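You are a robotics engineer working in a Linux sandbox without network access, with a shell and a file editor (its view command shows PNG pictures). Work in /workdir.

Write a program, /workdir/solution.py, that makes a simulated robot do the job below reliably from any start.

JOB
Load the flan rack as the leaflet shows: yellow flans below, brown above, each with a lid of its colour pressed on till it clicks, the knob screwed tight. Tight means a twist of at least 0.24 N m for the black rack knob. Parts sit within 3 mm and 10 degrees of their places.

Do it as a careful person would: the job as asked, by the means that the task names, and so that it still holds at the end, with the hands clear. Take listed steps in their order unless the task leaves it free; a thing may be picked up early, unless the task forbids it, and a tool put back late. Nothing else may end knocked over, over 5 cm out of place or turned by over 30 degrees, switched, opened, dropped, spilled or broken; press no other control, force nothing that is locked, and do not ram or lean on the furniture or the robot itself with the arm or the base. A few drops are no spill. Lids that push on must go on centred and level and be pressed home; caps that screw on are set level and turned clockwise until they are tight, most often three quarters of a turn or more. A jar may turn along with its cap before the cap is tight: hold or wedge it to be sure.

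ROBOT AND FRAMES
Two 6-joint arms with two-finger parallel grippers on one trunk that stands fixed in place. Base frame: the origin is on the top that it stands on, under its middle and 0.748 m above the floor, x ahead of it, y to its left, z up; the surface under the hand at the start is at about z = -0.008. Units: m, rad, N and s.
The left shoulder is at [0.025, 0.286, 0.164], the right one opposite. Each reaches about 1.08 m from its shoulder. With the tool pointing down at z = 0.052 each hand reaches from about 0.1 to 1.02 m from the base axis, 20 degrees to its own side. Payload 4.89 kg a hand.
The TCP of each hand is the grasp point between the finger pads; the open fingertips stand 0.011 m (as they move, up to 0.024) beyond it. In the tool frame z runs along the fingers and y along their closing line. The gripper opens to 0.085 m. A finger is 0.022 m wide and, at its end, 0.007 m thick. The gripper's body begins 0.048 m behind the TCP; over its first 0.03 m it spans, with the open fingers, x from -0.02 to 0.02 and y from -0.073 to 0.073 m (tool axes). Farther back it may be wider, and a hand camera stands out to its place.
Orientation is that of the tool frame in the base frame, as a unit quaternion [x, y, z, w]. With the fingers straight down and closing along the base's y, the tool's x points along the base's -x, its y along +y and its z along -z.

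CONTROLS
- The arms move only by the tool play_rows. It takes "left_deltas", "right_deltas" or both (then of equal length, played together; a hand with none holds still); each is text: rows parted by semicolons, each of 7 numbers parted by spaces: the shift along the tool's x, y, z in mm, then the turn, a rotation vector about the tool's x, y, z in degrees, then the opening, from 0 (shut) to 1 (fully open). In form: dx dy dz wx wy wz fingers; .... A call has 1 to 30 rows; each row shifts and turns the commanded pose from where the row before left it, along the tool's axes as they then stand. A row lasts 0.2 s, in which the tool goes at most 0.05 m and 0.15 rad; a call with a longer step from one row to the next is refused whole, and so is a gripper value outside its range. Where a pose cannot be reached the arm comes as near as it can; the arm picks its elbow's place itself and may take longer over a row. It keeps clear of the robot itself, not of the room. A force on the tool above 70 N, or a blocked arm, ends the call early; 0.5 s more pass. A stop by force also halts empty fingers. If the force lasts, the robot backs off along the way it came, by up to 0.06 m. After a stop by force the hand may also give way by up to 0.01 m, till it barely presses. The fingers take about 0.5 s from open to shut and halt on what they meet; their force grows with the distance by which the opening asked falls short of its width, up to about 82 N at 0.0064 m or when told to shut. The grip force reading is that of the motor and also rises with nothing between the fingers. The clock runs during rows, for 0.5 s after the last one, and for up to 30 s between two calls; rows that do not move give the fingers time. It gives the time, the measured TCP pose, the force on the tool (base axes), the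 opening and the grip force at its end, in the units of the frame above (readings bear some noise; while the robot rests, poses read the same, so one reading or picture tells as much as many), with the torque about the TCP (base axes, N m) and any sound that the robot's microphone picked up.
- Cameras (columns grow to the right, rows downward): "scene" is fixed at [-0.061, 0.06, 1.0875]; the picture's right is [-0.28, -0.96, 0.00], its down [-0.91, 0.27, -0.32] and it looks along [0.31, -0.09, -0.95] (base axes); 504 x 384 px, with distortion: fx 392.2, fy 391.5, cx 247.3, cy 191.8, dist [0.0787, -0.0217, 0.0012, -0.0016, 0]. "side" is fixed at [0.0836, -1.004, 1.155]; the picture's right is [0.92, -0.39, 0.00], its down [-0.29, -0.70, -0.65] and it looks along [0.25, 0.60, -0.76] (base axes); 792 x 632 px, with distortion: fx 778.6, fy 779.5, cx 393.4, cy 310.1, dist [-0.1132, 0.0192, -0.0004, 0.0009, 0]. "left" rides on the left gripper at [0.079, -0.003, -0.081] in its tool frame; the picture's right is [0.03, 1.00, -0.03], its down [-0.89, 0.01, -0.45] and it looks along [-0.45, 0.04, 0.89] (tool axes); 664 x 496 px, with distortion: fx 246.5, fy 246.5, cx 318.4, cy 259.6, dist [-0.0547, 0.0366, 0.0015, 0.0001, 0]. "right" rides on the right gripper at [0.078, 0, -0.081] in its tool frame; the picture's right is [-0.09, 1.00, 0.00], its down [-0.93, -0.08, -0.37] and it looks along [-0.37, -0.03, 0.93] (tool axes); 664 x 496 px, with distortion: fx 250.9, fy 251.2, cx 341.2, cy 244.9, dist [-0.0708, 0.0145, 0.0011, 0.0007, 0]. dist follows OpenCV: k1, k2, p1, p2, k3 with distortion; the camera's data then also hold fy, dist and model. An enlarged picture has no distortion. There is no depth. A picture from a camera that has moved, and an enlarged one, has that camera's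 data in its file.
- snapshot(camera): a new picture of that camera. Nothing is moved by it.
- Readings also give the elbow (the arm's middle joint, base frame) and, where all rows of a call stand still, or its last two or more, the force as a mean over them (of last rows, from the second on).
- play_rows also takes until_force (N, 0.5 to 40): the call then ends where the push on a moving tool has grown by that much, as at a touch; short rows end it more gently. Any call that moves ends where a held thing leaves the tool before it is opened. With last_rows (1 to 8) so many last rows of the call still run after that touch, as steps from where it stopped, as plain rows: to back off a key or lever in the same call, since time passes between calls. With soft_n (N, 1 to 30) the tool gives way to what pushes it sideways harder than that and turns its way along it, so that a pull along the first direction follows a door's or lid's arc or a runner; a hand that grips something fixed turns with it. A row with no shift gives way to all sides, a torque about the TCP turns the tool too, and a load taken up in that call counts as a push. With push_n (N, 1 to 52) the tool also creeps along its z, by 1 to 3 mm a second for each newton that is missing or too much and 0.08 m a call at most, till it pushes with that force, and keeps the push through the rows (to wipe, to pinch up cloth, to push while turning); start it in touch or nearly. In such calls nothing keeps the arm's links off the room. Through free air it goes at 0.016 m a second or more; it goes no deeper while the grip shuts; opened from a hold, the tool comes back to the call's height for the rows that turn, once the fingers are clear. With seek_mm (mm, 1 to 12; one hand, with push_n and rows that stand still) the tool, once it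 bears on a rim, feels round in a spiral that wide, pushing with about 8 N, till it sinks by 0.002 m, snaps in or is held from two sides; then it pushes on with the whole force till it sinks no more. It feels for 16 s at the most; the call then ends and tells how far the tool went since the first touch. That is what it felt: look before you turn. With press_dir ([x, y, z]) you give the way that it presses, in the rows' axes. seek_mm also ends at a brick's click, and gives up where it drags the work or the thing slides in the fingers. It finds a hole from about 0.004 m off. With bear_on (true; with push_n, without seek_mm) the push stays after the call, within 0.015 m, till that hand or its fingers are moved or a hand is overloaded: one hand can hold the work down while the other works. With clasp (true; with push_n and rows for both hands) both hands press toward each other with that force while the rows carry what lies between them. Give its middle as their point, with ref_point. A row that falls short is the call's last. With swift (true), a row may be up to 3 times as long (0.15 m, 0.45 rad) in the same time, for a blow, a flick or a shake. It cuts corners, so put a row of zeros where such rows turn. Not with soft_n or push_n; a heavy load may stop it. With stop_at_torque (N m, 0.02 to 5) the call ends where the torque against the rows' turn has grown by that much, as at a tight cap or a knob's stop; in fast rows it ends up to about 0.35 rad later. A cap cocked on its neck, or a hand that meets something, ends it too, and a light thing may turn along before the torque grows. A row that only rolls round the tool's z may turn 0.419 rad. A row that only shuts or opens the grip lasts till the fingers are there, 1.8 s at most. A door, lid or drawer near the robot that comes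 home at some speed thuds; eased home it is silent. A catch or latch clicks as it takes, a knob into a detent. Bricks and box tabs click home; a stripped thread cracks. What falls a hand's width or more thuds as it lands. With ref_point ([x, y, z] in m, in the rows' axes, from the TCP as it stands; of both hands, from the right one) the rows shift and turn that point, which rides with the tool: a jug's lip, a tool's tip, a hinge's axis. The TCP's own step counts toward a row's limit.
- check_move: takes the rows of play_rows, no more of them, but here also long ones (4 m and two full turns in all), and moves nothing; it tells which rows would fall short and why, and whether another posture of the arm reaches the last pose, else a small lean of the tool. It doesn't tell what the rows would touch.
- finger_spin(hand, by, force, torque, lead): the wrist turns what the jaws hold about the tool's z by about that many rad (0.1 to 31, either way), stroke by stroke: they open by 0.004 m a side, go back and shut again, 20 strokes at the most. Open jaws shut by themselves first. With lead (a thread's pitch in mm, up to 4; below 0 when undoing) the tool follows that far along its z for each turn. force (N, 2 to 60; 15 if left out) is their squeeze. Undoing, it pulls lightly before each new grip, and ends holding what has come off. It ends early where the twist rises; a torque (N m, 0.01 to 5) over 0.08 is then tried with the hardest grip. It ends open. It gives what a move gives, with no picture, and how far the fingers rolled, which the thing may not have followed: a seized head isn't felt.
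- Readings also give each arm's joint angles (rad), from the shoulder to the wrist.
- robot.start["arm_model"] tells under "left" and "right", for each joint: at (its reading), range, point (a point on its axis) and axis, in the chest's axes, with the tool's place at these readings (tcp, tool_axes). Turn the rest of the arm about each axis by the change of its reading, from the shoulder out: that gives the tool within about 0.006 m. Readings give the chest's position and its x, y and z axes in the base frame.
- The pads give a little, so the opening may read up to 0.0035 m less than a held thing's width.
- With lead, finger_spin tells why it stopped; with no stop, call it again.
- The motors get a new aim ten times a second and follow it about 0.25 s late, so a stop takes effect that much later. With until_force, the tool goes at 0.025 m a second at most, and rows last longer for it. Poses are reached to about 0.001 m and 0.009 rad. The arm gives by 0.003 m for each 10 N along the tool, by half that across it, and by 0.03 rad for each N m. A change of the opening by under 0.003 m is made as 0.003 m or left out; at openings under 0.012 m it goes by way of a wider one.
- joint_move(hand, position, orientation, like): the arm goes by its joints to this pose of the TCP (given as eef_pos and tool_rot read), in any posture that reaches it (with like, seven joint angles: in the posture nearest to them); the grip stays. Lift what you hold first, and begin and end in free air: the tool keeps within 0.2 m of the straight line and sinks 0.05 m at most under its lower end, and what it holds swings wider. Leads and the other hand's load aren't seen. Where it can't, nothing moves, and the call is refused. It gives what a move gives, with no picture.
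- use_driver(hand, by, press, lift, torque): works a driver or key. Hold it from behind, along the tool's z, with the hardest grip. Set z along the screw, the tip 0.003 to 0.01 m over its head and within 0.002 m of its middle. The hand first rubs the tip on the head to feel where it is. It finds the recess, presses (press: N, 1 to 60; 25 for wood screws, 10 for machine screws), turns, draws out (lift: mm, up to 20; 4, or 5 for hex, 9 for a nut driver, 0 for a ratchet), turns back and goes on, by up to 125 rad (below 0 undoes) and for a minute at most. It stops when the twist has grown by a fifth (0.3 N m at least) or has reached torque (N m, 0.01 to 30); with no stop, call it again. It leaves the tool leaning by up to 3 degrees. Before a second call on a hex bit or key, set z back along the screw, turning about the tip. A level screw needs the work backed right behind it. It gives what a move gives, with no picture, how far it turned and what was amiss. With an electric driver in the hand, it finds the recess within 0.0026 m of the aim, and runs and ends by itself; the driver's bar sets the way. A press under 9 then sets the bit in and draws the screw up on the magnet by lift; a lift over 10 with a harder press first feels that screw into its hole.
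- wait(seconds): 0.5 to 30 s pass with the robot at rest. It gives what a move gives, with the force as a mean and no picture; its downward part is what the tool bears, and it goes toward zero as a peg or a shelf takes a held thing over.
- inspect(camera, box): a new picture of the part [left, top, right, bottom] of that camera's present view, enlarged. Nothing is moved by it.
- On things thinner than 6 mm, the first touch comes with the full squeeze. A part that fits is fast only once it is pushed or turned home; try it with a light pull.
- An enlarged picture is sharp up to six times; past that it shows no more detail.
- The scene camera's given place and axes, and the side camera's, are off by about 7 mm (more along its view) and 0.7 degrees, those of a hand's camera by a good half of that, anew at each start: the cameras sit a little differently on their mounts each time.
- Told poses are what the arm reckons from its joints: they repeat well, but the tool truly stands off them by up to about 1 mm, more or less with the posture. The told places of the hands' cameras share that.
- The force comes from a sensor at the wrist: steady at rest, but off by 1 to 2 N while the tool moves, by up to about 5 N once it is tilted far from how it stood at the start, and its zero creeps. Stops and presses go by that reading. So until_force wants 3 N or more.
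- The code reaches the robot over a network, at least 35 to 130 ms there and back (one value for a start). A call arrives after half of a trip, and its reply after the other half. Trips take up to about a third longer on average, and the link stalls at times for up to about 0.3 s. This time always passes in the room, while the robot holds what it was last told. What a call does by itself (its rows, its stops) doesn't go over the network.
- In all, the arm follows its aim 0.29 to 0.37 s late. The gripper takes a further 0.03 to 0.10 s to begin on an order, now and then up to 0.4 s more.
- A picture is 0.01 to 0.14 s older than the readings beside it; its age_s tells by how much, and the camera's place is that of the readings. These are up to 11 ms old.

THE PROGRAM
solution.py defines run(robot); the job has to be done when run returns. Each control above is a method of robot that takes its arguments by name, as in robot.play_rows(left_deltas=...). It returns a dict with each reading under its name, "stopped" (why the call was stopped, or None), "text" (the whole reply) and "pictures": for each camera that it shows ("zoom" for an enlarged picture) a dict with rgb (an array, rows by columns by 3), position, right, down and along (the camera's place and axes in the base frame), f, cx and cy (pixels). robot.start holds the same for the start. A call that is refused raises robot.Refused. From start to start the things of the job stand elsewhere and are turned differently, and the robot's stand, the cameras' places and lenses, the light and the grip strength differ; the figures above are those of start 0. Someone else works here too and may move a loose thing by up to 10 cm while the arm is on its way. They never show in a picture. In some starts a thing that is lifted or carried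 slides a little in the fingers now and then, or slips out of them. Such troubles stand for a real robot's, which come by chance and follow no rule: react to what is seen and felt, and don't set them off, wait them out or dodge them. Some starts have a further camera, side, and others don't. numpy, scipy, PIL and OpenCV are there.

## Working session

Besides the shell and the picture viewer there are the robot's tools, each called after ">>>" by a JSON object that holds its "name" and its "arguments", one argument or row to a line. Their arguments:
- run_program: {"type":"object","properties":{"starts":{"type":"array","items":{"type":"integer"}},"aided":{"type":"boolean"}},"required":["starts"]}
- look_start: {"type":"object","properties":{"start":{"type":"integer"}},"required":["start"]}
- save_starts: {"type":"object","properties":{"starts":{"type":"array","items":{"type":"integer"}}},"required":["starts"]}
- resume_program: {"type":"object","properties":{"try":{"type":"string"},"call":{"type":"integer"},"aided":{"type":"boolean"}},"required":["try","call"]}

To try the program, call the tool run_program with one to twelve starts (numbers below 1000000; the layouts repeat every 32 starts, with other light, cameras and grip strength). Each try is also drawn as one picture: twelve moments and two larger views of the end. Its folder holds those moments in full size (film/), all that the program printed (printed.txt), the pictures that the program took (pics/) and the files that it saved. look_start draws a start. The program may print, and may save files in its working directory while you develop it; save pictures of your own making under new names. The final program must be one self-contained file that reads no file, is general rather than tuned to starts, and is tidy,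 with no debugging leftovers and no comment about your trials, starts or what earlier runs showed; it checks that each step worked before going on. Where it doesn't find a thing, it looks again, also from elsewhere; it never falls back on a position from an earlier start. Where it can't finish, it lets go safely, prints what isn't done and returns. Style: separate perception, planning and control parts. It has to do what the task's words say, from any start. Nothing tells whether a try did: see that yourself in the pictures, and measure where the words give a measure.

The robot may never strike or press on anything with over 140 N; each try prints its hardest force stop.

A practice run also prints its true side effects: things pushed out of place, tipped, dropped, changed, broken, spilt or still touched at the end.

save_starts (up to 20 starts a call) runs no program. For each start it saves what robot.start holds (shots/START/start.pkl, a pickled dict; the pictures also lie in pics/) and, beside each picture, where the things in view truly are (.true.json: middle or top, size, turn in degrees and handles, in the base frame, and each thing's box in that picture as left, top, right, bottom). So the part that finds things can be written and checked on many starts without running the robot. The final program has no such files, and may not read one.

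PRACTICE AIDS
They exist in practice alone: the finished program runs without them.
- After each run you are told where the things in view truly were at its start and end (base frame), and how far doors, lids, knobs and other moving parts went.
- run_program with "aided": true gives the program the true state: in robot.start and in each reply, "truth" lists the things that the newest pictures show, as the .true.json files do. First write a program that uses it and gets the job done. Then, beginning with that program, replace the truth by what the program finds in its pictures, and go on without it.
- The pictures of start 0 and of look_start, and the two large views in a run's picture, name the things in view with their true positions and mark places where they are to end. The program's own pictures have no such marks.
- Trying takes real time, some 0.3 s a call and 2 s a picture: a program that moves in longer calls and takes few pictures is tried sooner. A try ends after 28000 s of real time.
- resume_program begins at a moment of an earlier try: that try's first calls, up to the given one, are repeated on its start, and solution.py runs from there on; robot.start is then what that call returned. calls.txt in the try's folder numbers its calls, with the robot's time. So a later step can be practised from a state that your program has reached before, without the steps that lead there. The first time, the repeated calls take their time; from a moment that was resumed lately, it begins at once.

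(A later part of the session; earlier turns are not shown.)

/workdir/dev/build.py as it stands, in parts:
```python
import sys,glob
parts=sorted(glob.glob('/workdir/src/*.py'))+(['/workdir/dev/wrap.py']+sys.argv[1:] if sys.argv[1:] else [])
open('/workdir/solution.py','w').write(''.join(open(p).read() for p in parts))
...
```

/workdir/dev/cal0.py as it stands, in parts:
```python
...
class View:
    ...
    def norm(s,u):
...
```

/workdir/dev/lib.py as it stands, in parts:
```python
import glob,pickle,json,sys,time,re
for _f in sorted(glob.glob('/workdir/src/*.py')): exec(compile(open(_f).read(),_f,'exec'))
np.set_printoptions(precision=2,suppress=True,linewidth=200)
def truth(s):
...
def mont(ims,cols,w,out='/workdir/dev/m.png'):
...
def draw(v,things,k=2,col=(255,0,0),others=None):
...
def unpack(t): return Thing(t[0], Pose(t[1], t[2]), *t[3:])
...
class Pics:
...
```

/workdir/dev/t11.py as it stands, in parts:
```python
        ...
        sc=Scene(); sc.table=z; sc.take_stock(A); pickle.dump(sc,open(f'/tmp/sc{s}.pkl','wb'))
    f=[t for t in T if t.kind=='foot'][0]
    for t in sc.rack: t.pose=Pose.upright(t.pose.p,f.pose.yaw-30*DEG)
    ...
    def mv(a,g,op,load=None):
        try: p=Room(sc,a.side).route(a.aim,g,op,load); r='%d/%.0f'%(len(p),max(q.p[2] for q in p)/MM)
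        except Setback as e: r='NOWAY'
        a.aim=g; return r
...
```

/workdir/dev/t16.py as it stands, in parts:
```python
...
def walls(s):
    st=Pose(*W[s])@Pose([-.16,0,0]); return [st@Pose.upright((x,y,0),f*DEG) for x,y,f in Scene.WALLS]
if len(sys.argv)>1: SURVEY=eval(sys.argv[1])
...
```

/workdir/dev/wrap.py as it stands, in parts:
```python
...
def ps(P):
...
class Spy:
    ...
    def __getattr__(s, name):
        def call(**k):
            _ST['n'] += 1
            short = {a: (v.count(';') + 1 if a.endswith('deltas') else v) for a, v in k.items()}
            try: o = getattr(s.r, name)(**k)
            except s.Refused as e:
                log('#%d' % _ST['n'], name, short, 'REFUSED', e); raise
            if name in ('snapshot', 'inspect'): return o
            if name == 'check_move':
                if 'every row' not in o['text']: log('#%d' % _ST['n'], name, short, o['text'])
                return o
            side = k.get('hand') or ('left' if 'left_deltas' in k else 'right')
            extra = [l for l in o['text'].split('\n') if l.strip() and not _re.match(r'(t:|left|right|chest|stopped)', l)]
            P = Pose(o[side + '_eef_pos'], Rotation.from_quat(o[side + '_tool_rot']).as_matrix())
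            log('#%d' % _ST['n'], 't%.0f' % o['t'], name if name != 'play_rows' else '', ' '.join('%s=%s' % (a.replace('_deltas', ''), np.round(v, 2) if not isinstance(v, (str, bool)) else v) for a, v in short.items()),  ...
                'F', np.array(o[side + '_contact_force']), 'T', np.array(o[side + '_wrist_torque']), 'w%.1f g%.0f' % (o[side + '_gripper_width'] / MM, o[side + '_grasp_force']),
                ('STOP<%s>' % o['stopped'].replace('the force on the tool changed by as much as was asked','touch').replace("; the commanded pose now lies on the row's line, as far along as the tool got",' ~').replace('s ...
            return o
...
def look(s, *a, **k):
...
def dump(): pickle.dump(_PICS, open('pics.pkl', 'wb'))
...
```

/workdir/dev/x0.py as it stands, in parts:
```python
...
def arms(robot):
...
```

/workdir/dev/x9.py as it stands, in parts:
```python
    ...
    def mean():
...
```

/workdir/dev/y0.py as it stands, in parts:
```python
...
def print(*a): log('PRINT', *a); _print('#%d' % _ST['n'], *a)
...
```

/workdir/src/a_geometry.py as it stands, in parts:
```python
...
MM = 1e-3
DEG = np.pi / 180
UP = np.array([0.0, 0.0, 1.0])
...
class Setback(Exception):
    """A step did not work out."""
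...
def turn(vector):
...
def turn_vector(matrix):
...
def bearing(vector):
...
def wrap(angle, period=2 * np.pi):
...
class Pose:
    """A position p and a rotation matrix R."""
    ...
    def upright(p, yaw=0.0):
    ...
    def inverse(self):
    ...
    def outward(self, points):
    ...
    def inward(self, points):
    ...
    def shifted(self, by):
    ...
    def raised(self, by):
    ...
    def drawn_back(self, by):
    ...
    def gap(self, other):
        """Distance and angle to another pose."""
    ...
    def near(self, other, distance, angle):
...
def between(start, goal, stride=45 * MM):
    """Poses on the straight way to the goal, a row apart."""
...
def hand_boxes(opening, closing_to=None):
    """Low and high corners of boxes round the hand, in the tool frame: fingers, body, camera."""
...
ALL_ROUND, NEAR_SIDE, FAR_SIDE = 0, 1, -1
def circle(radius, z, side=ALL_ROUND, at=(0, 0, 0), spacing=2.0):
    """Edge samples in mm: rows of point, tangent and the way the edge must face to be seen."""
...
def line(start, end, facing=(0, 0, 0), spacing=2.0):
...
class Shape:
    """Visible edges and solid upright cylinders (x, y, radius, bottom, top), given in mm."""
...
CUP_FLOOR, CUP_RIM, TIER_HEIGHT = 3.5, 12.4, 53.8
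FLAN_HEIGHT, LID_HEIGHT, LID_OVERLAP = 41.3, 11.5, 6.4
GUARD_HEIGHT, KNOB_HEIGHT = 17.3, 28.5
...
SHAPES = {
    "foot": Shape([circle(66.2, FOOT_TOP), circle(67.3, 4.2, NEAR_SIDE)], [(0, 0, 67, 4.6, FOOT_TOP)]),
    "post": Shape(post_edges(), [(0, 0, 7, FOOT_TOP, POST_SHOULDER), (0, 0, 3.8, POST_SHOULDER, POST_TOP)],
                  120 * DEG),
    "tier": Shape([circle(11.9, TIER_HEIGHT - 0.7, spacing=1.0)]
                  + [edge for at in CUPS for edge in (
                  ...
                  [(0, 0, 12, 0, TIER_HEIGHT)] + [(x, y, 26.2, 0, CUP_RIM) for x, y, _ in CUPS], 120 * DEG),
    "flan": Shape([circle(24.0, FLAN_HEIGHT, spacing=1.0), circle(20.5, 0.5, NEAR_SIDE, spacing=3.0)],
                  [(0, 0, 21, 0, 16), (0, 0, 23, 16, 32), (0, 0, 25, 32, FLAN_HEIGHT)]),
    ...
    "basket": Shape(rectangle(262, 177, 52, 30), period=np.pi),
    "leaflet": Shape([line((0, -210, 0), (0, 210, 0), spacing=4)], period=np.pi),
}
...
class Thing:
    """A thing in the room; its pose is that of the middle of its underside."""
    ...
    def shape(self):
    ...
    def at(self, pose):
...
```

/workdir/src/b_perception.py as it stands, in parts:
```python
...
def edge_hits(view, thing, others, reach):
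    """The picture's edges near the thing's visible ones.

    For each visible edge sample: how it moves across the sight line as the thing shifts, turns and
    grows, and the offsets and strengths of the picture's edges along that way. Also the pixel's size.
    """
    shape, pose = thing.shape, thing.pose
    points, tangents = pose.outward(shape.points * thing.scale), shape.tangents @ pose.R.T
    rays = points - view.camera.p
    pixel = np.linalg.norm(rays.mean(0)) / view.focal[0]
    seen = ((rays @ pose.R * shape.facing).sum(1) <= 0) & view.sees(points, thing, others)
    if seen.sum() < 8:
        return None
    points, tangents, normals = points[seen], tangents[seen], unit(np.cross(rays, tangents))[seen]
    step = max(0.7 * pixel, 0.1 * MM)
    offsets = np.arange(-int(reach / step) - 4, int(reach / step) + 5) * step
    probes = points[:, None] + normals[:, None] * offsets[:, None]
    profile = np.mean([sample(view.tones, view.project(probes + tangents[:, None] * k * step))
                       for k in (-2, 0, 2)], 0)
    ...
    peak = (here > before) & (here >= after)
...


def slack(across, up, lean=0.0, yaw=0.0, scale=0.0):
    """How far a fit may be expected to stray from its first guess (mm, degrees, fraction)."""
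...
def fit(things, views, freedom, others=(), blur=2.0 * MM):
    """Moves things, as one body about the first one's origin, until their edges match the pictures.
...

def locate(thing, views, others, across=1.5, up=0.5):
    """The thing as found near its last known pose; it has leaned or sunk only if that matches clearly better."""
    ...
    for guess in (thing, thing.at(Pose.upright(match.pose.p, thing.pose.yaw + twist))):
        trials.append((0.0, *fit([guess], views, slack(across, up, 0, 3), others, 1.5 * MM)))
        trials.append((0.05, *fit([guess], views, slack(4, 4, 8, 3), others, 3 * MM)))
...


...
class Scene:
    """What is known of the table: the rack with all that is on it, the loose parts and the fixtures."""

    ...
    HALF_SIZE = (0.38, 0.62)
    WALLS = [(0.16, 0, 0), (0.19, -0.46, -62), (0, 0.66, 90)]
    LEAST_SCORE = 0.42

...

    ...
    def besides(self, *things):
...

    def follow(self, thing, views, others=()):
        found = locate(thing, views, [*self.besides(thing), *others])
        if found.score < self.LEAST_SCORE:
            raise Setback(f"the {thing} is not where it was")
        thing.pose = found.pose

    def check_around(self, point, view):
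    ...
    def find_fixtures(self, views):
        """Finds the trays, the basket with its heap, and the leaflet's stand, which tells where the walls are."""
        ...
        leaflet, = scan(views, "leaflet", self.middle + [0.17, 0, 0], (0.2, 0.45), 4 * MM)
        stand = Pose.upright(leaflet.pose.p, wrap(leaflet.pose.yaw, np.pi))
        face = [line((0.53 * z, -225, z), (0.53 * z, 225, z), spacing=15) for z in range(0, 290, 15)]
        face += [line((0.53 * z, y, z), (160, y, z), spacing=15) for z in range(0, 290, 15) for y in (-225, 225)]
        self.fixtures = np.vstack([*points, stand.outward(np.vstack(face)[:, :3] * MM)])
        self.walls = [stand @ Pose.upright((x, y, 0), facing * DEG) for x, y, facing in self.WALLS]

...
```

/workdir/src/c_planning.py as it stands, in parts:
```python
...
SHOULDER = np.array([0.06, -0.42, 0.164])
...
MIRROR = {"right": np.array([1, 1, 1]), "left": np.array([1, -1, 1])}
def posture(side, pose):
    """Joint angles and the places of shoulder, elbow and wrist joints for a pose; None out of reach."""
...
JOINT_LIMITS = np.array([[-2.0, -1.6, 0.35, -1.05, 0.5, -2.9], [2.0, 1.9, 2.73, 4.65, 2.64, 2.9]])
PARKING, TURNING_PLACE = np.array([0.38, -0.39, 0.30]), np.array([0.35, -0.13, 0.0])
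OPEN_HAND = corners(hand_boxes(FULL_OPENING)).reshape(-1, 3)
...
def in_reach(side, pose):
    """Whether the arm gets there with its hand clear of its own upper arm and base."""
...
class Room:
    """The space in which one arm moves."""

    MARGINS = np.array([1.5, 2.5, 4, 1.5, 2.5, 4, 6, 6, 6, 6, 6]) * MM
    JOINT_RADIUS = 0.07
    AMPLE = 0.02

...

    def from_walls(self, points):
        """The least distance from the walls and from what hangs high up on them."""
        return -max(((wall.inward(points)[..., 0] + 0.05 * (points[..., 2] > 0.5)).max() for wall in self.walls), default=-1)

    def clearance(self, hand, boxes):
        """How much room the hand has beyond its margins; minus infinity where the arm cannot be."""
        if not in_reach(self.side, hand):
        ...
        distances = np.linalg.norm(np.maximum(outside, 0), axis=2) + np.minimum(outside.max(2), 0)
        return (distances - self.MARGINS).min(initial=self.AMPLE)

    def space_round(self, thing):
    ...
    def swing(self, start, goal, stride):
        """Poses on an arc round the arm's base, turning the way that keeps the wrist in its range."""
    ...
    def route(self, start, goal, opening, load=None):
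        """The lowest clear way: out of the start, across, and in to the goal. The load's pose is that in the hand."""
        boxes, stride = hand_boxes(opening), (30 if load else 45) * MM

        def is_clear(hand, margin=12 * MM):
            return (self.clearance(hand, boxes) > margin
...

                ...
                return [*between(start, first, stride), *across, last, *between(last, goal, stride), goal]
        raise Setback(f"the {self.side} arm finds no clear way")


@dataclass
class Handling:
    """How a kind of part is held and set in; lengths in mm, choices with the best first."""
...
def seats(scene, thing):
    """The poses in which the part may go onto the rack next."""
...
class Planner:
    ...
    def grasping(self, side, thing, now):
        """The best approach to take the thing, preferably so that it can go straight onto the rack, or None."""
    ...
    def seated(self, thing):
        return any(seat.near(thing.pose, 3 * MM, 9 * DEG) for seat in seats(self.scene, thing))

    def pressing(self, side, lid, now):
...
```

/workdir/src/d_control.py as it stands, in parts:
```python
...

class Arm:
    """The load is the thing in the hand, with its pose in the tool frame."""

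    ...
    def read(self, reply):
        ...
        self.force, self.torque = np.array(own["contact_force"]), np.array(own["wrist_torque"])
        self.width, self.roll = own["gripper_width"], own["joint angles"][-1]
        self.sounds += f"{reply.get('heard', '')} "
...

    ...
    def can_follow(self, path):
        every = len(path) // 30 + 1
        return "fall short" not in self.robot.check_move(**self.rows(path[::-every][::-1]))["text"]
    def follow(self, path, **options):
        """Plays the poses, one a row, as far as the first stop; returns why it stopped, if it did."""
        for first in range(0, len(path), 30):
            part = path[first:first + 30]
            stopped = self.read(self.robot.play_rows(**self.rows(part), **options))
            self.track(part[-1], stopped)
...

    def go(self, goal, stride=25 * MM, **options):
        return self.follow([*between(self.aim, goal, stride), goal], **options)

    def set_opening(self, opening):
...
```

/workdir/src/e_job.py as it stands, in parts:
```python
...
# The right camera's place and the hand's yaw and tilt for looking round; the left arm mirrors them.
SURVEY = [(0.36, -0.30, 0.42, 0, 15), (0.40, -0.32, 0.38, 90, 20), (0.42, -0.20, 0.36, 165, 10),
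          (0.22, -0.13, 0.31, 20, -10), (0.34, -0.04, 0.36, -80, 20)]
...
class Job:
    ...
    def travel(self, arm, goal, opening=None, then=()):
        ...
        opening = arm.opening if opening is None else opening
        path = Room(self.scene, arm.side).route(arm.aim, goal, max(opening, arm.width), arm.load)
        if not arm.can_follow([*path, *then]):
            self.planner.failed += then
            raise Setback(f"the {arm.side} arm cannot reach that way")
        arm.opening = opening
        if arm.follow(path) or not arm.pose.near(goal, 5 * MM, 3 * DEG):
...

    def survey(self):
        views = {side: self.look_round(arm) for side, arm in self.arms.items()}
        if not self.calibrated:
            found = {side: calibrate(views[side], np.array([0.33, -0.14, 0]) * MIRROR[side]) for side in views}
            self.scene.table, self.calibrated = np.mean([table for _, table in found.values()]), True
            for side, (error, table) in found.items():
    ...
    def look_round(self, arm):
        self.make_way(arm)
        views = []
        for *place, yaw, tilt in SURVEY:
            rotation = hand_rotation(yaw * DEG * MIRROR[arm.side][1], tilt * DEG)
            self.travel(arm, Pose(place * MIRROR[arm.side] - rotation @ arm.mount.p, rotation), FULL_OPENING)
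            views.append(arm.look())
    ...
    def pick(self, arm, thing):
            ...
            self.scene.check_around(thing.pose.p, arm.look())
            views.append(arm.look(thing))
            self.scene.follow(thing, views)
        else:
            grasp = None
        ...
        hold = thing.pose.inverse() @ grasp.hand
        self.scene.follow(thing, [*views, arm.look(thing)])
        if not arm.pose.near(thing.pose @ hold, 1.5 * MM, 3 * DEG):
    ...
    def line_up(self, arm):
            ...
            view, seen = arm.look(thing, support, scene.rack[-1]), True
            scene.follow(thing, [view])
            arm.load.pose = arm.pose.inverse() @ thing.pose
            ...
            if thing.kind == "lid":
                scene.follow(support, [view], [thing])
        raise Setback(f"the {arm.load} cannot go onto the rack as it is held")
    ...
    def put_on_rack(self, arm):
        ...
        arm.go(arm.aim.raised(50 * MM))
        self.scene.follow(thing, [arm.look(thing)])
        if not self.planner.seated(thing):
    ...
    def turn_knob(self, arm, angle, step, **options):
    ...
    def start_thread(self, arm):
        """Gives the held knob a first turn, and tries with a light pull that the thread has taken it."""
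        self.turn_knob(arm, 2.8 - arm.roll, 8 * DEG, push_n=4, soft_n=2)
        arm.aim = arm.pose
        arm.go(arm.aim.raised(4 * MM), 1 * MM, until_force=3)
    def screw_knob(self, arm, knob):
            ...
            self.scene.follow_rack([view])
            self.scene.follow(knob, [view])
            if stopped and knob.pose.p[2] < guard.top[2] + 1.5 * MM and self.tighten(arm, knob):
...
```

View /workdir/dev/m.png

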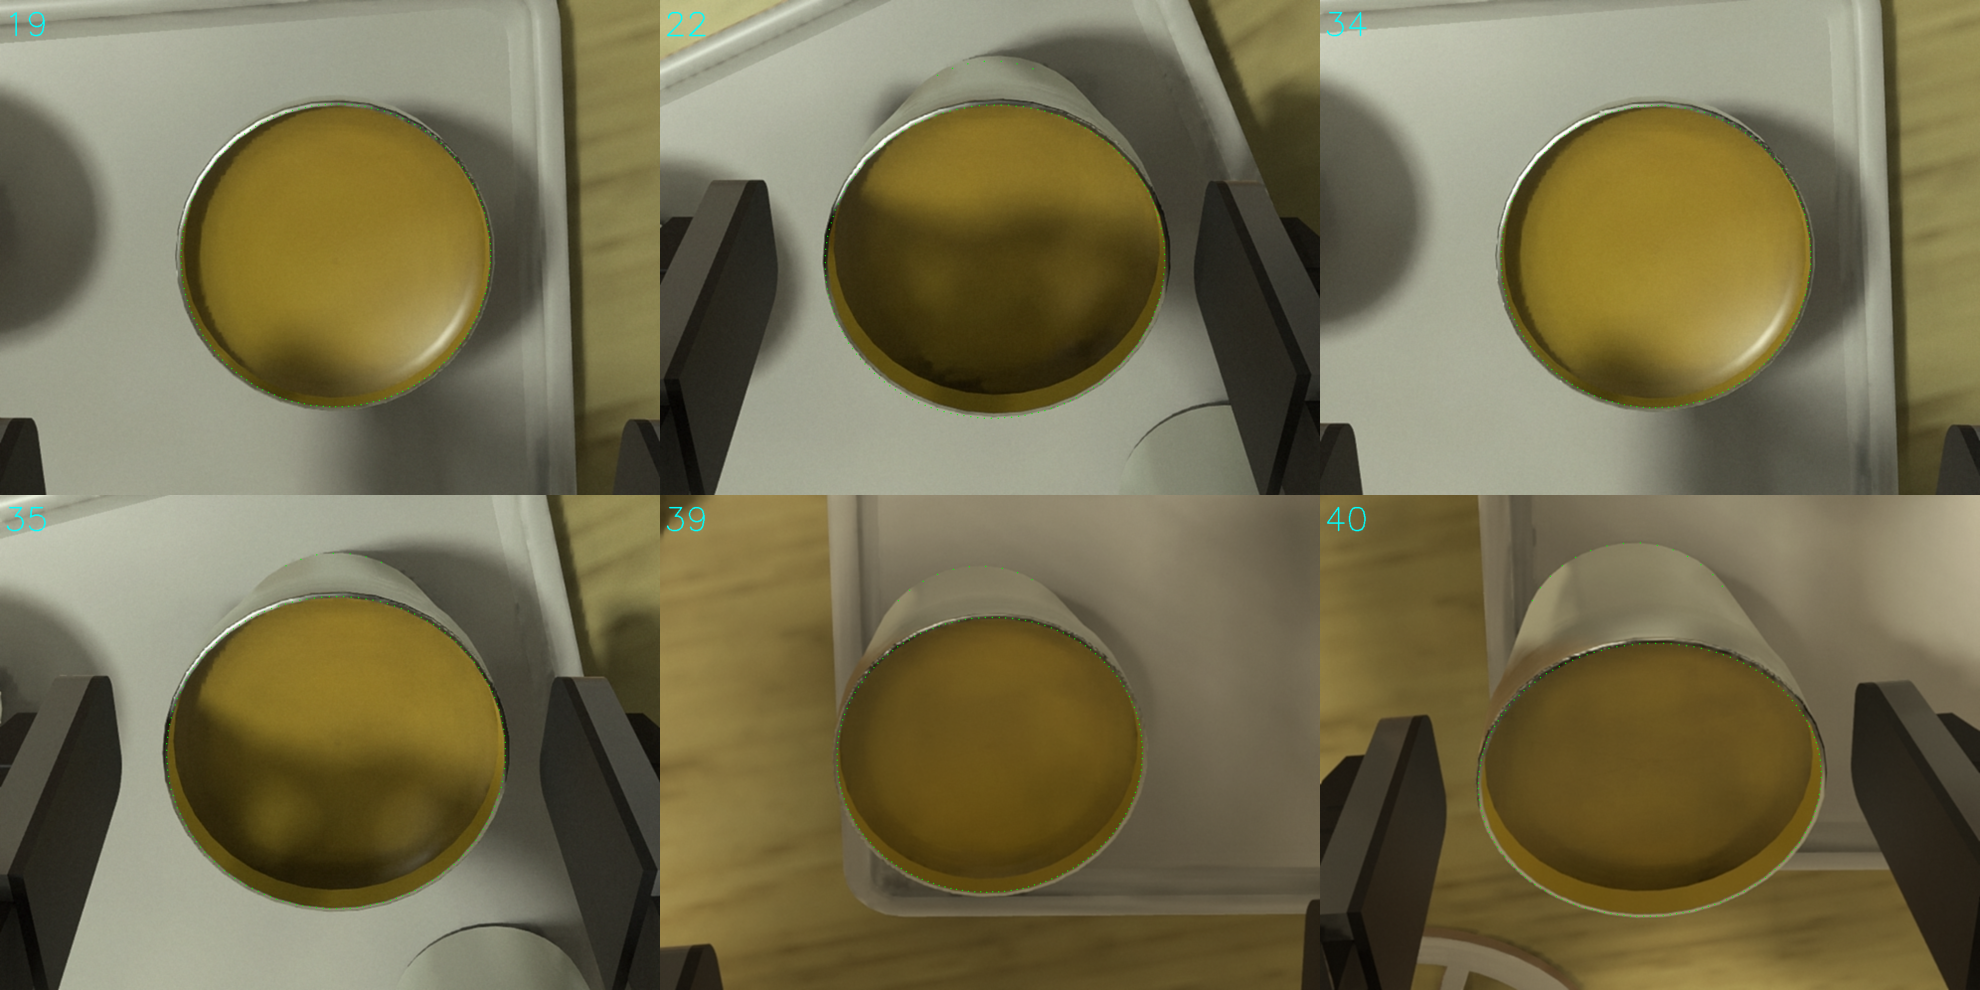

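```bash
cd /workdir/dev; cat > t18.py <<'E'
from lib import *
D=[]
for run,s in(('020_start6',6),('020_start0',0)):
    P=Pics(run); T=truth(s)
    for i in range(110):
        a,b=P.L[i]['things'],P.L[min(i+1,len(P)-1)]['things']
        if len(a)==len(b)==1 and a[0][0]==b[0][0]=='flan':
            t=unpack(b[0]); tr=min(T,key=lambda u:np.linalg.norm(u.pose.p-t.pose.p))
            if t.pose.lean<4*DEG: D.append((t.at(Pose([*t.pose.p[:2],(-2.4 if s==0 else 1.8)*MM])),[P[i],P[i+1]]))
        if i==len(P)-1: break
print(len(D))
sol=SHAPES['flan'].solids/MM
for ri,ro,h,ho,rb in eval(sys.argv[1]):
    SHAPES['flan']=Shape([circle(ri,h,spacing=1.5)]+([circle(ro,ho,spacing=1.5)] if ro else [])+[circle(rb,.5,NEAR_SIDE,spacing=2.)],sol)
    F=[fit([t],V,slack(2,.01),[],1*MM)[0] for t,V in D]
    G=[fit([t],V[:1],slack(4,4,8),[],3*MM)[0] for t,V in D]
    H=[fit([t],V,slack(4,4,8),[],3*MM)[0] for t,V in D]
    st=lambda G:'dz %.2f+-%.2f lean %.1f'%(np.mean([(g.pose.p-t.pose.p)[2]/MM for g,(t,V) in zip(G,D)]),np.std([(g.pose.p-t.pose.p)[2]/MM for g,(t,V) in zip(G,D)]),np.mean([g.pose.lean/DEG for g in G]))
    print(ri,ro,h,ho,rb,'score %.3f'%np.mean([f.score for f in F]),st(G),'|',st(H),'%.3f'%np.mean([f.score for f in H]))
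E
python t18.py '[(24,0,41.3,0,20.5)]+[(ri,ro,h,h-.3,20.5) for ri in(23.8,24,24.2) for ro in (24.7,24.9,25.1) for h in (41.3,42)]'
```

```text
12
24 0 41.3 0 20.5 score 0.519 dz 2.37+-0.71 lean 0.6 | dz 1.79+-0.53 lean 0.3 0.735
23.8 24.7 41.3 41.0 20.5 score 0.486 dz 2.71+-0.82 lean 0.3 | dz 1.68+-0.54 lean 0.3 0.615
23.8 24.7 42 41.7 20.5 score 0.563 dz 1.90+-0.85 lean 0.3 | dz 0.85+-0.55 lean 0.2 0.614
23.8 24.9 41.3 41.0 20.5 score 0.480 dz 2.37+-0.80 lean 0.4 | dz 1.50+-0.53 lean 0.4 0.549
23.8 24.9 42 41.7 20.5 score 0.531 dz 1.59+-0.83 lean 0.3 | dz 0.67+-0.54 lean 0.2 0.550
23.8 25.1 41.3 41.0 20.5 score 0.452 dz 1.66+-1.03 lean 0.7 | dz 1.28+-0.54 lean 0.8 0.481
23.8 25.1 42 41.7 20.5 score 0.462 dz 0.97+-1.05 lean 0.6 | dz 0.43+-0.56 lean 0.6 0.482
24 24.7 41.3 41.0 20.5 score 0.556 dz 1.91+-0.83 lean 0.4 | dz 1.32+-0.53 lean 0.3 0.682
24 24.7 42 41.7 20.5 score 0.632 dz 1.08+-0.86 lean 0.3 | dz 0.48+-0.54 lean 0.2 0.682
24 24.9 41.3 41.0 20.5 score 0.549 dz 1.65+-0.78 lean 0.5 | dz 1.17+-0.53 lean 0.5 0.635
24 24.9 42 41.7 20.5 score 0.594 dz 0.84+-0.80 lean 0.4 | dz 0.33+-0.54 lean 0.3 0.638
24 25.1 41.3 41.0 20.5 score 0.504 dz 1.28+-0.75 lean 0.7 | dz 0.97+-0.52 lean 0.7 0.565
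24 25.1 42 41.7 20.5 score 0.537 dz 0.50+-0.78 lean 0.4 | dz 0.13+-0.53 lean 0.4 0.568
24.2 24.7 41.3 41.0 20.5 score 0.645 dz 0.98+-0.80 lean 0.8 | dz 0.96+-0.50 lean 0.5 0.722
24.2 24.7 42 41.7 20.5 score 0.687 dz 0.12+-0.86 lean 0.6 | dz 0.09+-0.51 lean 0.3 0.723
24.2 24.9 41.3 41.0 20.5 score 0.610 dz 0.87+-0.79 lean 0.7 | dz 0.81+-0.52 lean 0.6 0.689
24.2 24.9 42 41.7 20.5 score 0.646 dz 0.04+-0.81 lean 0.6 | dz -0.04+-0.52 lean 0.4 0.691
24.2 25.1 41.3 41.0 20.5 score 0.579 dz 0.58+-0.75 lean 0.8 | dz 0.62+-0.51 lean 0.8 0.640
24.2 25.1 42 41.7 20.5 score 0.602 dz -0.24+-0.78 lean 0.7 | dz -0.23+-0.53 lean 0.5 0.644
```

```bash
cd /workdir/dev; python - <<'E'
from lib import *
import collections
D=collections.defaultdict(list)
for s in range(32):
    T={}
    for f in glob.glob(f'/workdir/shots/{s}/pics/*.true.json'):
        for t in json.load(open(f))['things']: T[(t['name'],tuple(t['centre']))]=t
    sc=truth(s)[0].scale; z=[t['foot_top_z'][0] for t in T.values() if 'guard' in t['name']][0]
    for t in T.values():
        if t['tilt']<1: D[t['name'].split()[-1]].append([*np.array(t['size'])/sc/MM,*(np.array(t['foot_top_z'])-z)/MM])
for k in D: print(k,np.median(D[k],0),np.mean(D[k],0))
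print(t)
E
python t18.py '[(ri,ro,41.6,41.6-d,20.5) for ri in(24.2,24.35,24.5) for ro in (24.6,24.8) for d in (0,.6)]'
```

```text
foot [134.81 134.81 148.29   0.   148.  ] [134.83 134.83 148.28   0.   148.03]
tier [127.89 116.34  53.93   0.    54.  ] [127.92 116.38  53.92   0.    53.84]
flan [50.07 50.07 41.42  6.   47.  ] [50.07 50.07 41.35  5.97 47.26]
guard [100.15 100.15  17.37   0.    17.  ] [100.11 100.11  17.39   0.    17.25]
lid [55.27 55.27 11.63  6.   17.  ] [55.34 55.34 11.57  5.55 17.03]
{'name': 'brown flan lid', 'centre': [0.332, -0.247, 0.004], 'size': [0.057, 0.057, 0.012], 'yaw': 129.0, 'tilt': 0, 'foot_top_z': [-0.002, 0.01]}
12
24.2 24.6 41.6 41.6 20.5 score 0.683 dz 0.55+-0.78 lean 0.7 | dz 0.53+-0.50 lean 0.4 0.711
24.2 24.6 41.6 41.0 20.5 score 0.687 dz 0.70+-0.74 lean 0.7 | dz 0.82+-0.50 lean 0.4 0.737
24.2 24.8 41.6 41.6 20.5 score 0.644 dz 0.62+-0.79 lean 0.6 | dz 0.43+-0.52 lean 0.4 0.689
24.2 24.8 41.6 41.0 20.5 score 0.658 dz 0.60+-0.82 lean 0.8 | dz 0.65+-0.50 lean 0.5 0.720
24.35 24.6 41.6 41.6 20.5 score 0.719 dz -0.18+-0.70 lean 1.1 | dz 0.27+-0.46 lean 0.5 0.743
24.35 24.6 41.6 41.0 20.5 score 0.715 dz 0.16+-0.71 lean 1.0 | dz 0.65+-0.47 lean 0.5 0.728
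24.35 24.8 41.6 41.6 20.5 score 0.666 dz -0.11+-0.79 lean 0.8 | dz 0.17+-0.49 lean 0.6 0.699
24.35 24.8 41.6 41.0 20.5 score 0.689 dz -0.02+-0.75 lean 0.9 | dz 0.45+-0.48 lean 0.6 0.718
24.5 24.6 41.6 41.6 20.5 score 0.706 dz -0.62+-0.73 lean 1.2 | dz 0.12+-0.47 lean 0.7 0.764
24.5 24.6 41.6 41.0 20.5 score 0.695 dz -0.21+-0.73 lean 1.3 | dz 0.54+-0.46 lean 0.7 0.714
24.5 24.8 41.6 41.6 20.5 score 0.654 dz -0.88+-0.71 lean 1.3 | dz -0.03+-0.47 lean 0.7 0.706
24.5 24.8 41.6 41.0 20.5 score 0.670 dz -0.58+-0.75 lean 1.1 | dz 0.32+-0.47 lean 0.8 0.701
```

```bash
cd /workdir; cat > dev/ed.py <<'E'
def sub(f,a,b,n=1):
    s=open(f).read(); assert s.count(a)>=1,(f,a); assert n==0 or s.count(a)==n,(f,a,s.count(a)); open(f,'w').write(s.replace(a,b))
A,B,C,D,J=['/workdir/src/'+n for n in('a_geometry.py','b_perception.py','c_planning.py','d_control.py','e_job.py')]
Y='/workdir/dev/y0.py'; W='/workdir/dev/wrap.py'
E
cd dev; python - <<'E'
from ed import *
sub(A,"""Shape([circle(24.0, FLAN_HEIGHT, spacing=1.0), circle(20.5, 0.5, NEAR_SIDE, spacing=3.0)],""",
"""Shape([circle(24.35, FLAN_HEIGHT, spacing=1.5), circle(24.7, FLAN_HEIGHT - 0.3),
                   circle(20.5, 0.5, NEAR_SIDE, spacing=3.0)],""")
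sub(A,"FLAN_HEIGHT, LID_HEIGHT, LID_OVERLAP = 41.3,","FLAN_HEIGHT, LID_HEIGHT, LID_OVERLAP = 41.4,")
sub(B,"WALLS = [(0.16, 0, 0), (0.19, -0.46, -62), (0, 0.66, 90)]","""# Seen from the leaflet's front edge: the back wall, the box high up on it, the door and the dresser.
    WALLS = [((0.16, 0, -1), 0), ((0.11, 0, 0.5), 0), ((0.19, -0.46, -1), -62), ((0, 0.8, -1), 90)]""")
sub(B,"Pose.upright((x, y, 0), facing * DEG) for x, y, facing in self.WALLS","Pose.upright(place, facing * DEG) for place, facing in self.WALLS")
sub(C,'''        """The least distance from the walls and from what hangs high up on them."""
        return -max(((wall.inward(points)[..., 0] + 0.05 * (points[..., 2] > 0.5)).max() for wall in self.walls), default=-1)
''','''        local = np.reshape([wall.inward(points) for wall in self.walls], (-1, 3))
        return -local[local[:, 2] > 0, 0].max(initial=-1)
''')
sub(J,"[(0.36, -0.30, 0.42, 0, 15),","[(0.33, -0.30, 0.40, 0, 10),")
sub(C,"np.array([0.38, -0.39, 0.30])","np.array([0.37, -0.38, 0.28])")
sub(B,'''def locate(thing, views, others, across=1.5, up=0.5):''','''def locate(thing, views, others):''')
sub(B,"slack(across, up, 0, 3), others, 1.5 * MM)","slack(1.5, 0.5, 0, 3), others, 1.5 * MM)")
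sub(B,'''    def follow(self, thing, views, others=()):
        found = locate(thing, views, [*self.besides(thing), *others])
        if found.score < self.LEAST_SCORE:
            raise Setback(f"the {thing} is not where it was")
        thing.pose = found.pose
''','''    def follow(self, thing, view, others=(), earlier=()):
        """Updates the thing's pose from a new view, and from earlier ones too if it has not moved since."""
        others = [*self.besides(thing), *others]
        found = locate(thing, [view], others)
        if found.score < self.LEAST_SCORE:
            raise Setback(f"the {thing} is not where it was")
        if earlier and found.pose.near(thing.pose, 3 * MM, 5 * DEG):
            found = locate(found, [*earlier, view], others)
        thing.pose = found.pose
''')
sub(J,'''            views.append(arm.look(thing))
            self.scene.follow(thing, views)
''','''            view = arm.look(thing)
            self.scene.follow(thing, view)
''')
sub(J,'''        views = []
        for _ in range(4):
            grasp = self.planner.grasping(arm.side, thing, arm.aim)
            if not grasp or views and''','''        view = None
        for _ in range(4):
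            grasp = self.planner.grasping(arm.side, thing, arm.aim)
            if not grasp or view and''')
sub(J,"self.scene.follow(thing, [*views, arm.look(thing)])","self.scene.follow(thing, arm.look(thing), earlier=[view])")
sub(J,"scene.follow(thing, [view])","scene.follow(thing, view)")
sub(J,"scene.follow(support, [view], [thing])","scene.follow(support, view, [thing])")
sub(J,"self.scene.follow(thing, [arm.look(thing)])","self.scene.follow(thing, arm.look(thing))")
sub(J,"self.scene.follow(knob, [view])","self.scene.follow(knob, view)")
sub(C,'''        return any(seat.near(thing.pose, 3 * MM, 9 * DEG) for seat in seats(self.scene, thing))
''','''        """Whether the thing sits in one of its seats; the knob may be any way down its thread."""
        for seat in seats(self.scene, thing):
            off = seat.inverse() @ thing.pose
            twist = wrap(off.yaw, thing.shape.period) if thing.shape.period else 0.0
            if (np.hypot(*off.p[:2]) < 3 * MM and off.lean < 7 * DEG and abs(twist) < 7 * DEG
                    and (-12 if thing.kind == "knob" else -4) * MM < off.p[2] < 3 * MM):
                return True
        return False
''')
sub(D,'''        for first in range(0, len(path), 30):
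            part = path[first:first + 30]
''','''        for first in range(0, max(len(path) - 1, 1), MOST_ROWS - 1):
            part = path[first:first + MOST_ROWS]
''')
sub(D,"every = len(path) // 30 + 1","every = len(path) // MOST_ROWS + 1")
sub(D,"class Arm:","MOST_ROWS = 30\n\n\nclass Arm:")
sub(D,'''    def go(self, goal, stride=25 * MM, **options):
''','''    def go(self, goal, stride=25 * MM, **options):
        stride = max(stride, self.aim.gap(goal)[0] / (MOST_ROWS - 2))
''')
sub(D,'own["joint angles"][-1]','own["joint angles"][-1] * MIRROR[self.side][1]')
sub(J,'''        self.turn_knob(arm, 2.8 - arm.roll, 8 * DEG, push_n=4, soft_n=2)
''','''        self.turn_knob(arm, np.clip(2.8 - arm.roll, 8 * DEG, np.pi), 8 * DEG, push_n=4, soft_n=2)
''')
sub(J,'''        path = Room(self.scene, arm.side).route(arm.aim, goal, max(opening, arm.width), arm.load)
        if not arm.can_follow([*path, *then]):
            self.planner.failed += then
            raise Setback(f"the {arm.side} arm cannot reach that way")
''','''        path = Room(self.scene, arm.side).route(arm.aim, goal, max(opening, arm.width), arm.load)
        if not path or not arm.can_follow([*path, *then]):
            self.planner.failed += then
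            raise Setback(f"the {arm.side} arm finds no clear way")
''')
sub(C,'''        raise Setback(f"the {self.side} arm finds no clear way")
''','''        return None
''')
sub(C,'''"""The lowest clear way: out of the start, across, and in to the goal. The load's pose is that in the hand."""''','''"""The lowest clear way out of the start, across, and in to the goal, or None."""''')
sub(J,'''    def survey(self):
''','''    def survey(self):
        if not self.scene.walls:
            for arm in self.arms.values():
                arm.go(arm.aim.shifted([min(PARKING[0] - arm.aim.p[0], 0), 0, 0]))
''')
sub(W,"r'(t:|left|right|chest|stopped)'","r'(t:|left|right|chest|stopped|head pan|stops so far)'")
sub(W,", {a: v for a, v in o.items() if not _re.match(r'(t$|left|right|chest|text|stopped|pictures|truth)', a)} or '')",")")
sub('t11.py',"    f=[t for t in T","    if not hasattr(sc,'walls'): sc.walls=[sc.wall@Pose([-.16,0,0])@Pose.upright(p,a*DEG) for p,a in Scene.WALLS]\n    f=[t for t in T")
sub('t11.py',"except Setback as e: r='NOWAY'","except TypeError as e: r='NOWAY'")
sub('t16.py',"Pose.upright((x,y,0),f*DEG) for x,y,f in","Pose.upright(p,f*DEG) for p,f in")
E
python t16.py; python t11.py '[0,6,15,19,24]' > o0.txt & python t11.py '[3,11,17,21,29]' > o1.txt; wait; cat o0.txt o1.txt
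```

```text
start 0 16 2 0
   8/308 18/308 16/279 26/268 22/259   7/307 18/307 16/277 26/267 22/257 | 33/257 12/248 12/248
start 6 16 2 0
   8/308 18/308 16/279 26/268 22/259   7/307 18/307 16/277 26/267 22/257 | 13/257 12/252 12/252 12/252 12/252
   yellow lid   r (132.5 -294.6 2.3 y-0.0 l0.0) tilt 40 low 2.5 op 67 cl 0.1 cost 12.5 place cl 7.1 16/137 44/136 True 1.7s
   brown lid    l (179.3 -98.6 2.3 y0.0 l0.0) tilt 15 low 5.0 op 67 cl 0.3 cost 9.2 place cl 7.6 16/280 22/280 15/205 True 6.7s
start 15 16 2 0
   8/308 18/308 16/279 26/268 22/259   7/307 18/307 16/277 26/267 22/257 | 13/257 12/253 12/253 12/253 12/253
   yellow lid   r (202.8 -351.3 0.4 y0.4 l5.2) tilt 36 low 7.1 op 60 cl 0.0 cost 20.4 place cl 7.7 22/183 20/141 True 2.0s
   tier         l (625.0 259.4 -1.9 y87.2 l0.0) tilt 0 low 24.0 op 43 cl 4.7 cost 2.0 place cl 8.5 19/280 13/280 NOWAY True 0.9s
start 19 16 2 0
   8/308 18/308 16/279 26/268 22/259   7/307 18/307 16/277 26/267 22/257 | 13/257 12/252 12/252 12/252 12/252
start 24 16 2 0
   8/308 18/308 16/279 26/268 22/259   7/307 18/307 16/277 26/267 22/257 | 13/257 12/247 12/247 12/247 12/247 12/247
start 3 16 2 0
   8/308 18/308 16/279 26/268 22/259   7/307 18/307 16/277 26/267 22/257 | 13/257 12/255 12/255 12/255 12/255 12/255
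   tier         l (548.3 224.0 -0.7 y25.7 l0.0) tilt 40 low 24.0 op 43 cl 17.9 cost 6.2 place cl 11.1 18/280 NOWAY 19/253 True 2.5s
start 11 16 2 0
   8/308 18/308 16/279 26/268 22/259   7/307 18/307 16/277 26/267 22/257 | 13/257 12/247 12/247 12/247 12/247
   tier         l (599.9 223.5 -9.2 y73.1 l0.0) tilt 15 low 24.0 op 43 cl 5.7 cost 3.6 place cl 12.1 19/204 NOWAY True 0.8s
start 17 16 2 0
   8/308 18/308 16/279 26/268 22/259   7/307 18/307 16/277 26/267 22/257 | 13/257 32/247 12/247 12/247 12/247
start 21 16 2 0
   8/308 18/308 16/279 26/268 22/259   7/307 18/307 16/277 26/267 22/257 | 13/257 12/247 12/247 12/247 12/247
start 29 16 2 0
   8/308 18/308 16/279 26/268 22/259   7/307 18/307 16/277 26/267 22/257 | 20/257 27/253 12/253 12/253 12/253
   yellow lid   r (291.7 -469.1 0.1 y0.3 l7.5) tilt 26 low 4.7 op 63 cl 2.7 cost 12.2 place cl 6.7 32/186 42/163 True 3.6sTraceback (most recent call last):
  File "/workdir/dev/t16.py", line 16, in <module>
    for k,w in enumerate(walls(s)): room.walls=[w]; d[s,k]=room.from_walls(J)
                                                    ~^^^^^
IndexError: index 3 is out of bounds for axis 1 with size 3
```

```bash
cd /workdir/dev; python - <<'E'
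from ed import *
sub('t16.py',"(32,3)","(32,4)")
sub('t11.py',"except TypeError as e: r='NOWAY'","""except TypeError as e:
            r='NOWAY'; room=Room(sc,a.side)
            for q in(a.aim,g): print('      ',ps(q),[('%.0f/%.0f'%(room.clearance(h,hand_boxes(op))/MM,room.space_round(load.at(h@load.pose))/MM if load else room.from_walls(posture(a.side,h)[1][1:])/MM)) for h in (q.raised(d) for d in np.arange(0,.36-q.p[2],.03))])""")
E
python t16.py; python t11.py '[15]' > o0.txt & python t11.py '[3,11]' > o1.txt; wait; cat o0.txt o1.txt
```

```text
right (394.2 -299.8 308.3 y0.0 l170.0) [144.  94. 106. 959.] [6 6 4 2] [144.  94. 118. 959.] [ 6  6 20  2] [ 436. -300.  547.]
right (399.8 -272.7 278.6 y90.0 l160.0) [142.  92. 118. 855.] [ 6  6 20  2] [207. 157. 194. 855.] [ 6  6 20  2] [ 400. -190.  506.]
right (357.9 -183.6 268.3 y165.0 l170.0) [207. 157. 194. 850.] [ 6  6 20  2] [291. 241. 228. 850.] [6 6 4 2] [ 317. -173.  507.]
right (306.1 -98.4 245.8 y20.0 l170.0) [270. 220. 228. 798.] [6 6 4 2] [ 318. 1000.  284.  798.] [6 0 4 2] [ 267. -113.  484.]
right (348.4 -86.6 258.6 y-80.0 l160.0) [243. 196. 219. 772.] [20  6 20  2] [ 247. 1000.  219.  839.] [20  0 20  2] [ 363. -168.  486.]
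right (370.0 -380.0 280.0 y0.0 l180.0) [161. 111. 106. 839.] [6 6 4 2] [ 188.  138.  106. 1000.] [6 6 4 0] [ 370. -380.  522.]
left (393.8 302.2 306.7 y0.0 l170.0) [152. 102. 751. 218.] [ 0  0 20 22] [152. 102. 751. 250.] [ 0  0 20  2] [436. 302. 545.]
left (402.2 273.4 277.1 y-90.0 l160.0) [147.  97. 662. 250.] [ 0  0 20  2] [200. 150. 662. 334.] [ 0  0 20  2] [402. 191. 504.]
left (359.0 181.4 266.7 y-165.0 l170.0) [200. 150. 662. 334.] [ 0  0 20  2] [286. 236. 676. 356.] [ 0  0 20  2] [318. 171. 505.]
left (307.0 100.6 244.1 y-20.0 l170.0) [270. 220. 640. 356.] [ 0  0 20  2] [ 327. 1000.  645.  409.] [ 0  0 20  2] [268. 115. 482.]
left (346.0 86.3 257.1 y80.0 l160.0) [241. 206. 604. 355.] [ 0  0 20  2] [ 245. 1000.  657.  355.] [ 0  0 20  2] [360. 168. 484.]
left (370.0 380.0 280.0 y0.0 l180.0) [168. 118. 657. 218.] [ 0  0 20 22] [206. 156. 848. 218.] [ 0  0 20 22] [370. 380. 522.]
start 15 16 2 0
   8/308 18/308 16/279 26/268 22/259   7/307 18/307 16/277 26/267 22/257 | 13/257 12/253 12/253 12/253 12/253
   yellow lid   r (202.8 -351.3 0.4 y0.4 l5.2) tilt 36 low 7.1 op 60 cl 0.0 cost 20.4 place cl 7.7 22/183 20/141 True 1.8s
       (625.0 259.4 61.4 y0.0 l180.0) ['5/23', '14/23', '20/24', '20/28', '20/27', '20/27', '20/27', '-inf/30', '-inf/35', '-inf/41']
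       (294.3 -24.2 266.1 y90.0 l180.0) ['20/50', '20/50', '20/50', '20/50']
   tier         l (625.0 259.4 -1.9 y87.2 l0.0) tilt 0 low 24.0 op 43 cl 4.7 cost 2.0 place cl 8.5 19/280 13/280 NOWAY True 0.9s
start 3 16 2 0
   8/308 18/308 16/279 26/268 22/259   7/307 18/307 16/277 26/267 22/257 | 13/257 12/255 12/255 12/255 12/255 12/255
       (323.5 -76.4 254.7 y150.0 l160.0) ['20/215', '20/215', '20/215', '20/215']
       (552.1 274.1 98.8 y85.7 l140.0) ['20/138', '20/138', '20/138', '20/138', '20/138', '20/138', '20/138', '20/138', '20/88']
   tier         l (548.3 224.0 -0.7 y25.7 l0.0) tilt 40 low 24.0 op 43 cl 17.9 cost 6.2 place cl 11.1 18/280 NOWAY 19/253 True 2.6s
start 11 16 2 0
   8/308 18/308 16/279 26/268 22/259   7/307 18/307 16/277 26/267 22/257 | 13/257 12/247 12/247 12/247 12/247
       (601.7 225.9 56.2 y53.1 l165.0) ['3/0', '3/0', '3/0', '3/0', '13/0', '20/0', '20/8', '-inf/20', '-inf/30', '-inf/43', '-inf/50']
       (298.0 25.5 257.5 y-19.0 l165.0) ['20/50', '20/50', '20/50', '20/50']
   tier         l (599.9 223.5 -9.2 y73.1 l0.0) tilt 15 low 24.0 op 43 cl 5.7 cost 3.6 place cl 12.1 19/204 NOWAY True 0.9s
```

```bash
cd /workdir/dev; python - <<'E'
from ed import *
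sub(B,"""    # Seen from the leaflet's front edge: the back wall, the box high up on it, the door and the dresser.
    WALLS = [((0.16, 0, -1), 0), ((0.11, 0, 0.5), 0), ((0.19, -0.46, -1), -62), ((0, 0.8, -1), 90)]""",
"""    # Seen from the leaflet's front edge: the back wall, the door on the right and the dresser on the left.
    WALLS = [((0.165, 0, 0), 0), ((0.19, -0.46, 0), -62), ((0, 0.8, 0), 90)]""")
sub(C,'''        local = np.reshape([wall.inward(points) for wall in self.walls], (-1, 3))
        return -local[local[:, 2] > 0, 0].max(initial=-1)
''','''        return -max((wall.inward(points)[..., 0].max() for wall in self.walls), default=-1)
''')
sub(B,'''        stand = Pose.upright(leaflet.pose.p, wrap(leaflet.pose.yaw, np.pi))
        face = [line((0.53 * z, -225, z), (0.53 * z, 225, z), spacing=15) for z in range(0, 290, 15)]
        face += [line((0.53 * z, y, z), (160, y, z), spacing=15) for z in range(0, 290, 15) for y in (-225, 225)]
        self.fixtures = np.vstack([*points, stand.outward(np.vstack(face)[:, :3] * MM)])
''','''        front = Pose.upright(leaflet.pose.p, wrap(leaflet.pose.yaw, np.pi))
        stand = max((fit([leaflet.at(front @ Pose([0, y * MM, 0]))], views, slack(8, 0.1, 0, 2), blur=3 * MM)[0]
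                     for y in (-16, 0, 16)), key=lambda found: found.score).pose
        face = [line((0.53 * z, -216, z), (0.53 * z, 216, z), spacing=15) for z in range(0, 290, 15)]
        sides = [line((0.53 * z, y, z), (160, y, z), spacing=8) for z in range(0, 290, 8) for y in (-216, 216)]
        wall_box = [line((125, -400, z), (125, 30, z), spacing=15) for z in range(580, 750, 20)]
        self.fixtures = np.vstack([*points, stand.outward(np.vstack(face + sides + wall_box)[:, :3] * MM)])
''')
sub(A,'''Shape([line((0, -210, 0), (0, 210, 0), spacing=4)], period=np.pi)''','''Shape([line((0, -210, 0), (0, 210, 0), spacing=4),
                      *(line((0, y, 0), (106, y, 200), spacing=4) for y in (-210, 210))], period=np.pi)''')
s=open(C).read(); i=s.index("        def is_clear(hand, margin"); j=s.index("@dataclass\nclass Handling")
s=s[:i]+'''        def room_at(hand):
            return min(self.clearance(hand, boxes), self.space_round(load.at(hand @ load.pose)) - 3 * MM if load else 1)

        def way_out(pose, height):
            rise = max(height - pose.p[2], 0)
            above, behind = pose.raised(rise), pose.drawn_back(-rise / pose.R[2, 2])
            if all(in_reach(self.side, hand) for hand in between(pose, above)):
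                return above
            return behind if all(room_at(hand) > 0 for hand in between(pose, behind, 15 * MM)) else None

        def drawn_in(pose):
            return pose.shifted([min(0.42 - pose.p[0], 0), 0, 0])

        def at_turning_place(pose):
            base, place = SHOULDER * MIRROR[self.side], TURNING_PLACE * MIRROR[self.side] + UP * pose.p[2]
            return Pose(place, turn(UP * (bearing(place - base) - bearing(pose.p - base))) @ pose.R)

        heights = np.arange(min(start.p[2], goal.p[2], 0.3), 0.36, 0.02)
        detours = [(), (drawn_in,), (at_turning_place,), (drawn_in, at_turning_place)]
        for tight, detour, height in [*product([False], detours, heights), *product([True], detours, heights[::-2])]:
            ends = first, last = way_out(start, height), way_out(goal, height)
            if not (first and last):
                continue
            rooms = np.array([room_at(end) for end in ends])
            if rooms.min() < (-4 * MM if tight else self.MARGIN):
                continue

            def is_clear(hand):
                away = np.array([max(hand.gap(end)[0] - 25 * MM, 0) for end in ends])
                return room_at(hand) > min(self.MARGIN, *(rooms + away / 5)) - 0.5 * MM

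            stops = [first, *(stop(first) for stop in detour), *(stop(last) for stop in detour[::-1]), last]
            legs = [(a, b) for a, b in zip(stops, stops[1:]) if not a.near(b, 0.1 * MM, 0.1 * DEG)]
            if all(map(is_clear, stops)) and all(is_clear(hand) for leg in legs for hand in self.swing(*leg, 15 * MM)):
                across = [hand for a, b in legs for hand in (a, *self.swing(a, b, stride))]
                return [*between(start, first, stride), *across, last, *between(last, goal, stride), goal]
        return None


'''+s[j:]
open(C,'w').write(s)
sub(C,"    MARGINS = np.array([1.5, 2.5, 4, 1.5, 2.5, 4, 6, 6, 6, 6, 6]) * MM\n    JOINT_RADIUS = 0.07\n    AMPLE = 0.02","    PADDING = np.array([1.5, 2.5, 4, 1.5, 2.5, 4, 6, 6, 6, 6, 6]) * MM\n    JOINT_RADIUS = 0.07\n    MARGIN, AMPLE = 12 * MM, 20 * MM")
sub(C,"self.MARGINS","self.PADDING"); sub(C,"beyond its margins","beyond the padding of its boxes")
E
cat > t19.py <<'E'
from lib import *
ims=[]
for s in [0,3,6,11,15,17,19,21,24,29]:
    V,z=survey(s); A=V['right']+V['left']; sc=Scene(); sc.table=z; t0=time.time(); sc.find_fixtures(A); st=sc.walls[0]@Pose([-.165,0,0])
    old=pickle.load(open(f'/tmp/sc{s}.pkl','rb')); l=Thing('leaflet',st); f,=fit([l],A,slack(3,1,2,1,.02))
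    print(s,ps(st),ps(st.inverse()@old.wall),'%.2f %.2f %.3f'%(fit([l],A,slack(.1,.1))[0].score,f.score,f.scale),turn_vector(st.R.T@f.pose.R)/DEG,'%.1f'%(time.time()-t0))
    old.fixtures,old.walls=sc.fixtures,sc.walls; pickle.dump(old,open(f'/tmp/sc{s}.pkl','wb'))
    if s in(0,11,29): ims+=[draw(A[k],[l],2) for k in(1,6)]
mont(ims,3,600)
E
python t19.py
```

```text
0 (482.6 -58.5 -8.7 y6.8 l0.0) (159.7 1.5 -0.1 y-0.4 l0.0) 0.70 0.84 1.003 [-0.06  1.36 -0.  ] 2.8
3 (526.3 -88.8 -0.6 y-1.2 l0.0) (159.8 -8.6 -0.1 y-0.5 l0.0) 0.69 0.77 1.003 [ 0.08  0.73 -0.05] 2.7
6 (476.2 -54.9 -3.6 y-14.0 l0.0) (161.1 -14.6 -0.1 y-0.5 l0.0) 0.73 0.89 1.001 [ 0.07  1.5  -0.01] 2.7
11 (493.5 -32.2 -9.1 y-13.3 l0.0) (159.5 5.3 -0.1 y0.4 l0.0) 0.72 0.87 1.002 [ 0.08  1.37 -0.03] 2.7
15 (517.6 -28.5 -1.8 y-6.8 l0.0) (160.4 1.3 -0.1 y0.3 l0.0) 0.61 0.82 1.002 [0.22 1.33 0.24] 2.7
17 (501.8 -18.0 -8.6 y3.4 l0.0) (160.1 -2.8 -0.1 y-0.3 l0.0) 0.75 0.94 1.003 [-0.07  1.27 -0.01] 2.8
19 (526.9 -43.3 -2.6 y-0.2 l0.0) (159.1 -0.1 -0.1 y0.2 l0.0) 0.73 0.92 1.003 [0.19 1.66 0.04] 2.7
21 (526.2 -27.9 -8.2 y-8.9 l0.0) (159.8 2.1 -0.1 y0.8 l0.0) 0.73 0.88 0.999 [0.16 1.54 0.06] 2.7
24 (522.9 -133.3 -7.7 y-7.9 l0.0) (159.5 -3.4 -0.1 y-0.2 l0.0) 0.76 0.92 1.002 [0.05 1.48 0.  ] 2.6
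29 (503.4 -123.4 -1.9 y-4.8 l0.0) (158.6 -1.0 -0.1 y-0.1 l0.0) 0.62 0.80 1.002 [0.1  1.66 0.01] 2.7
```

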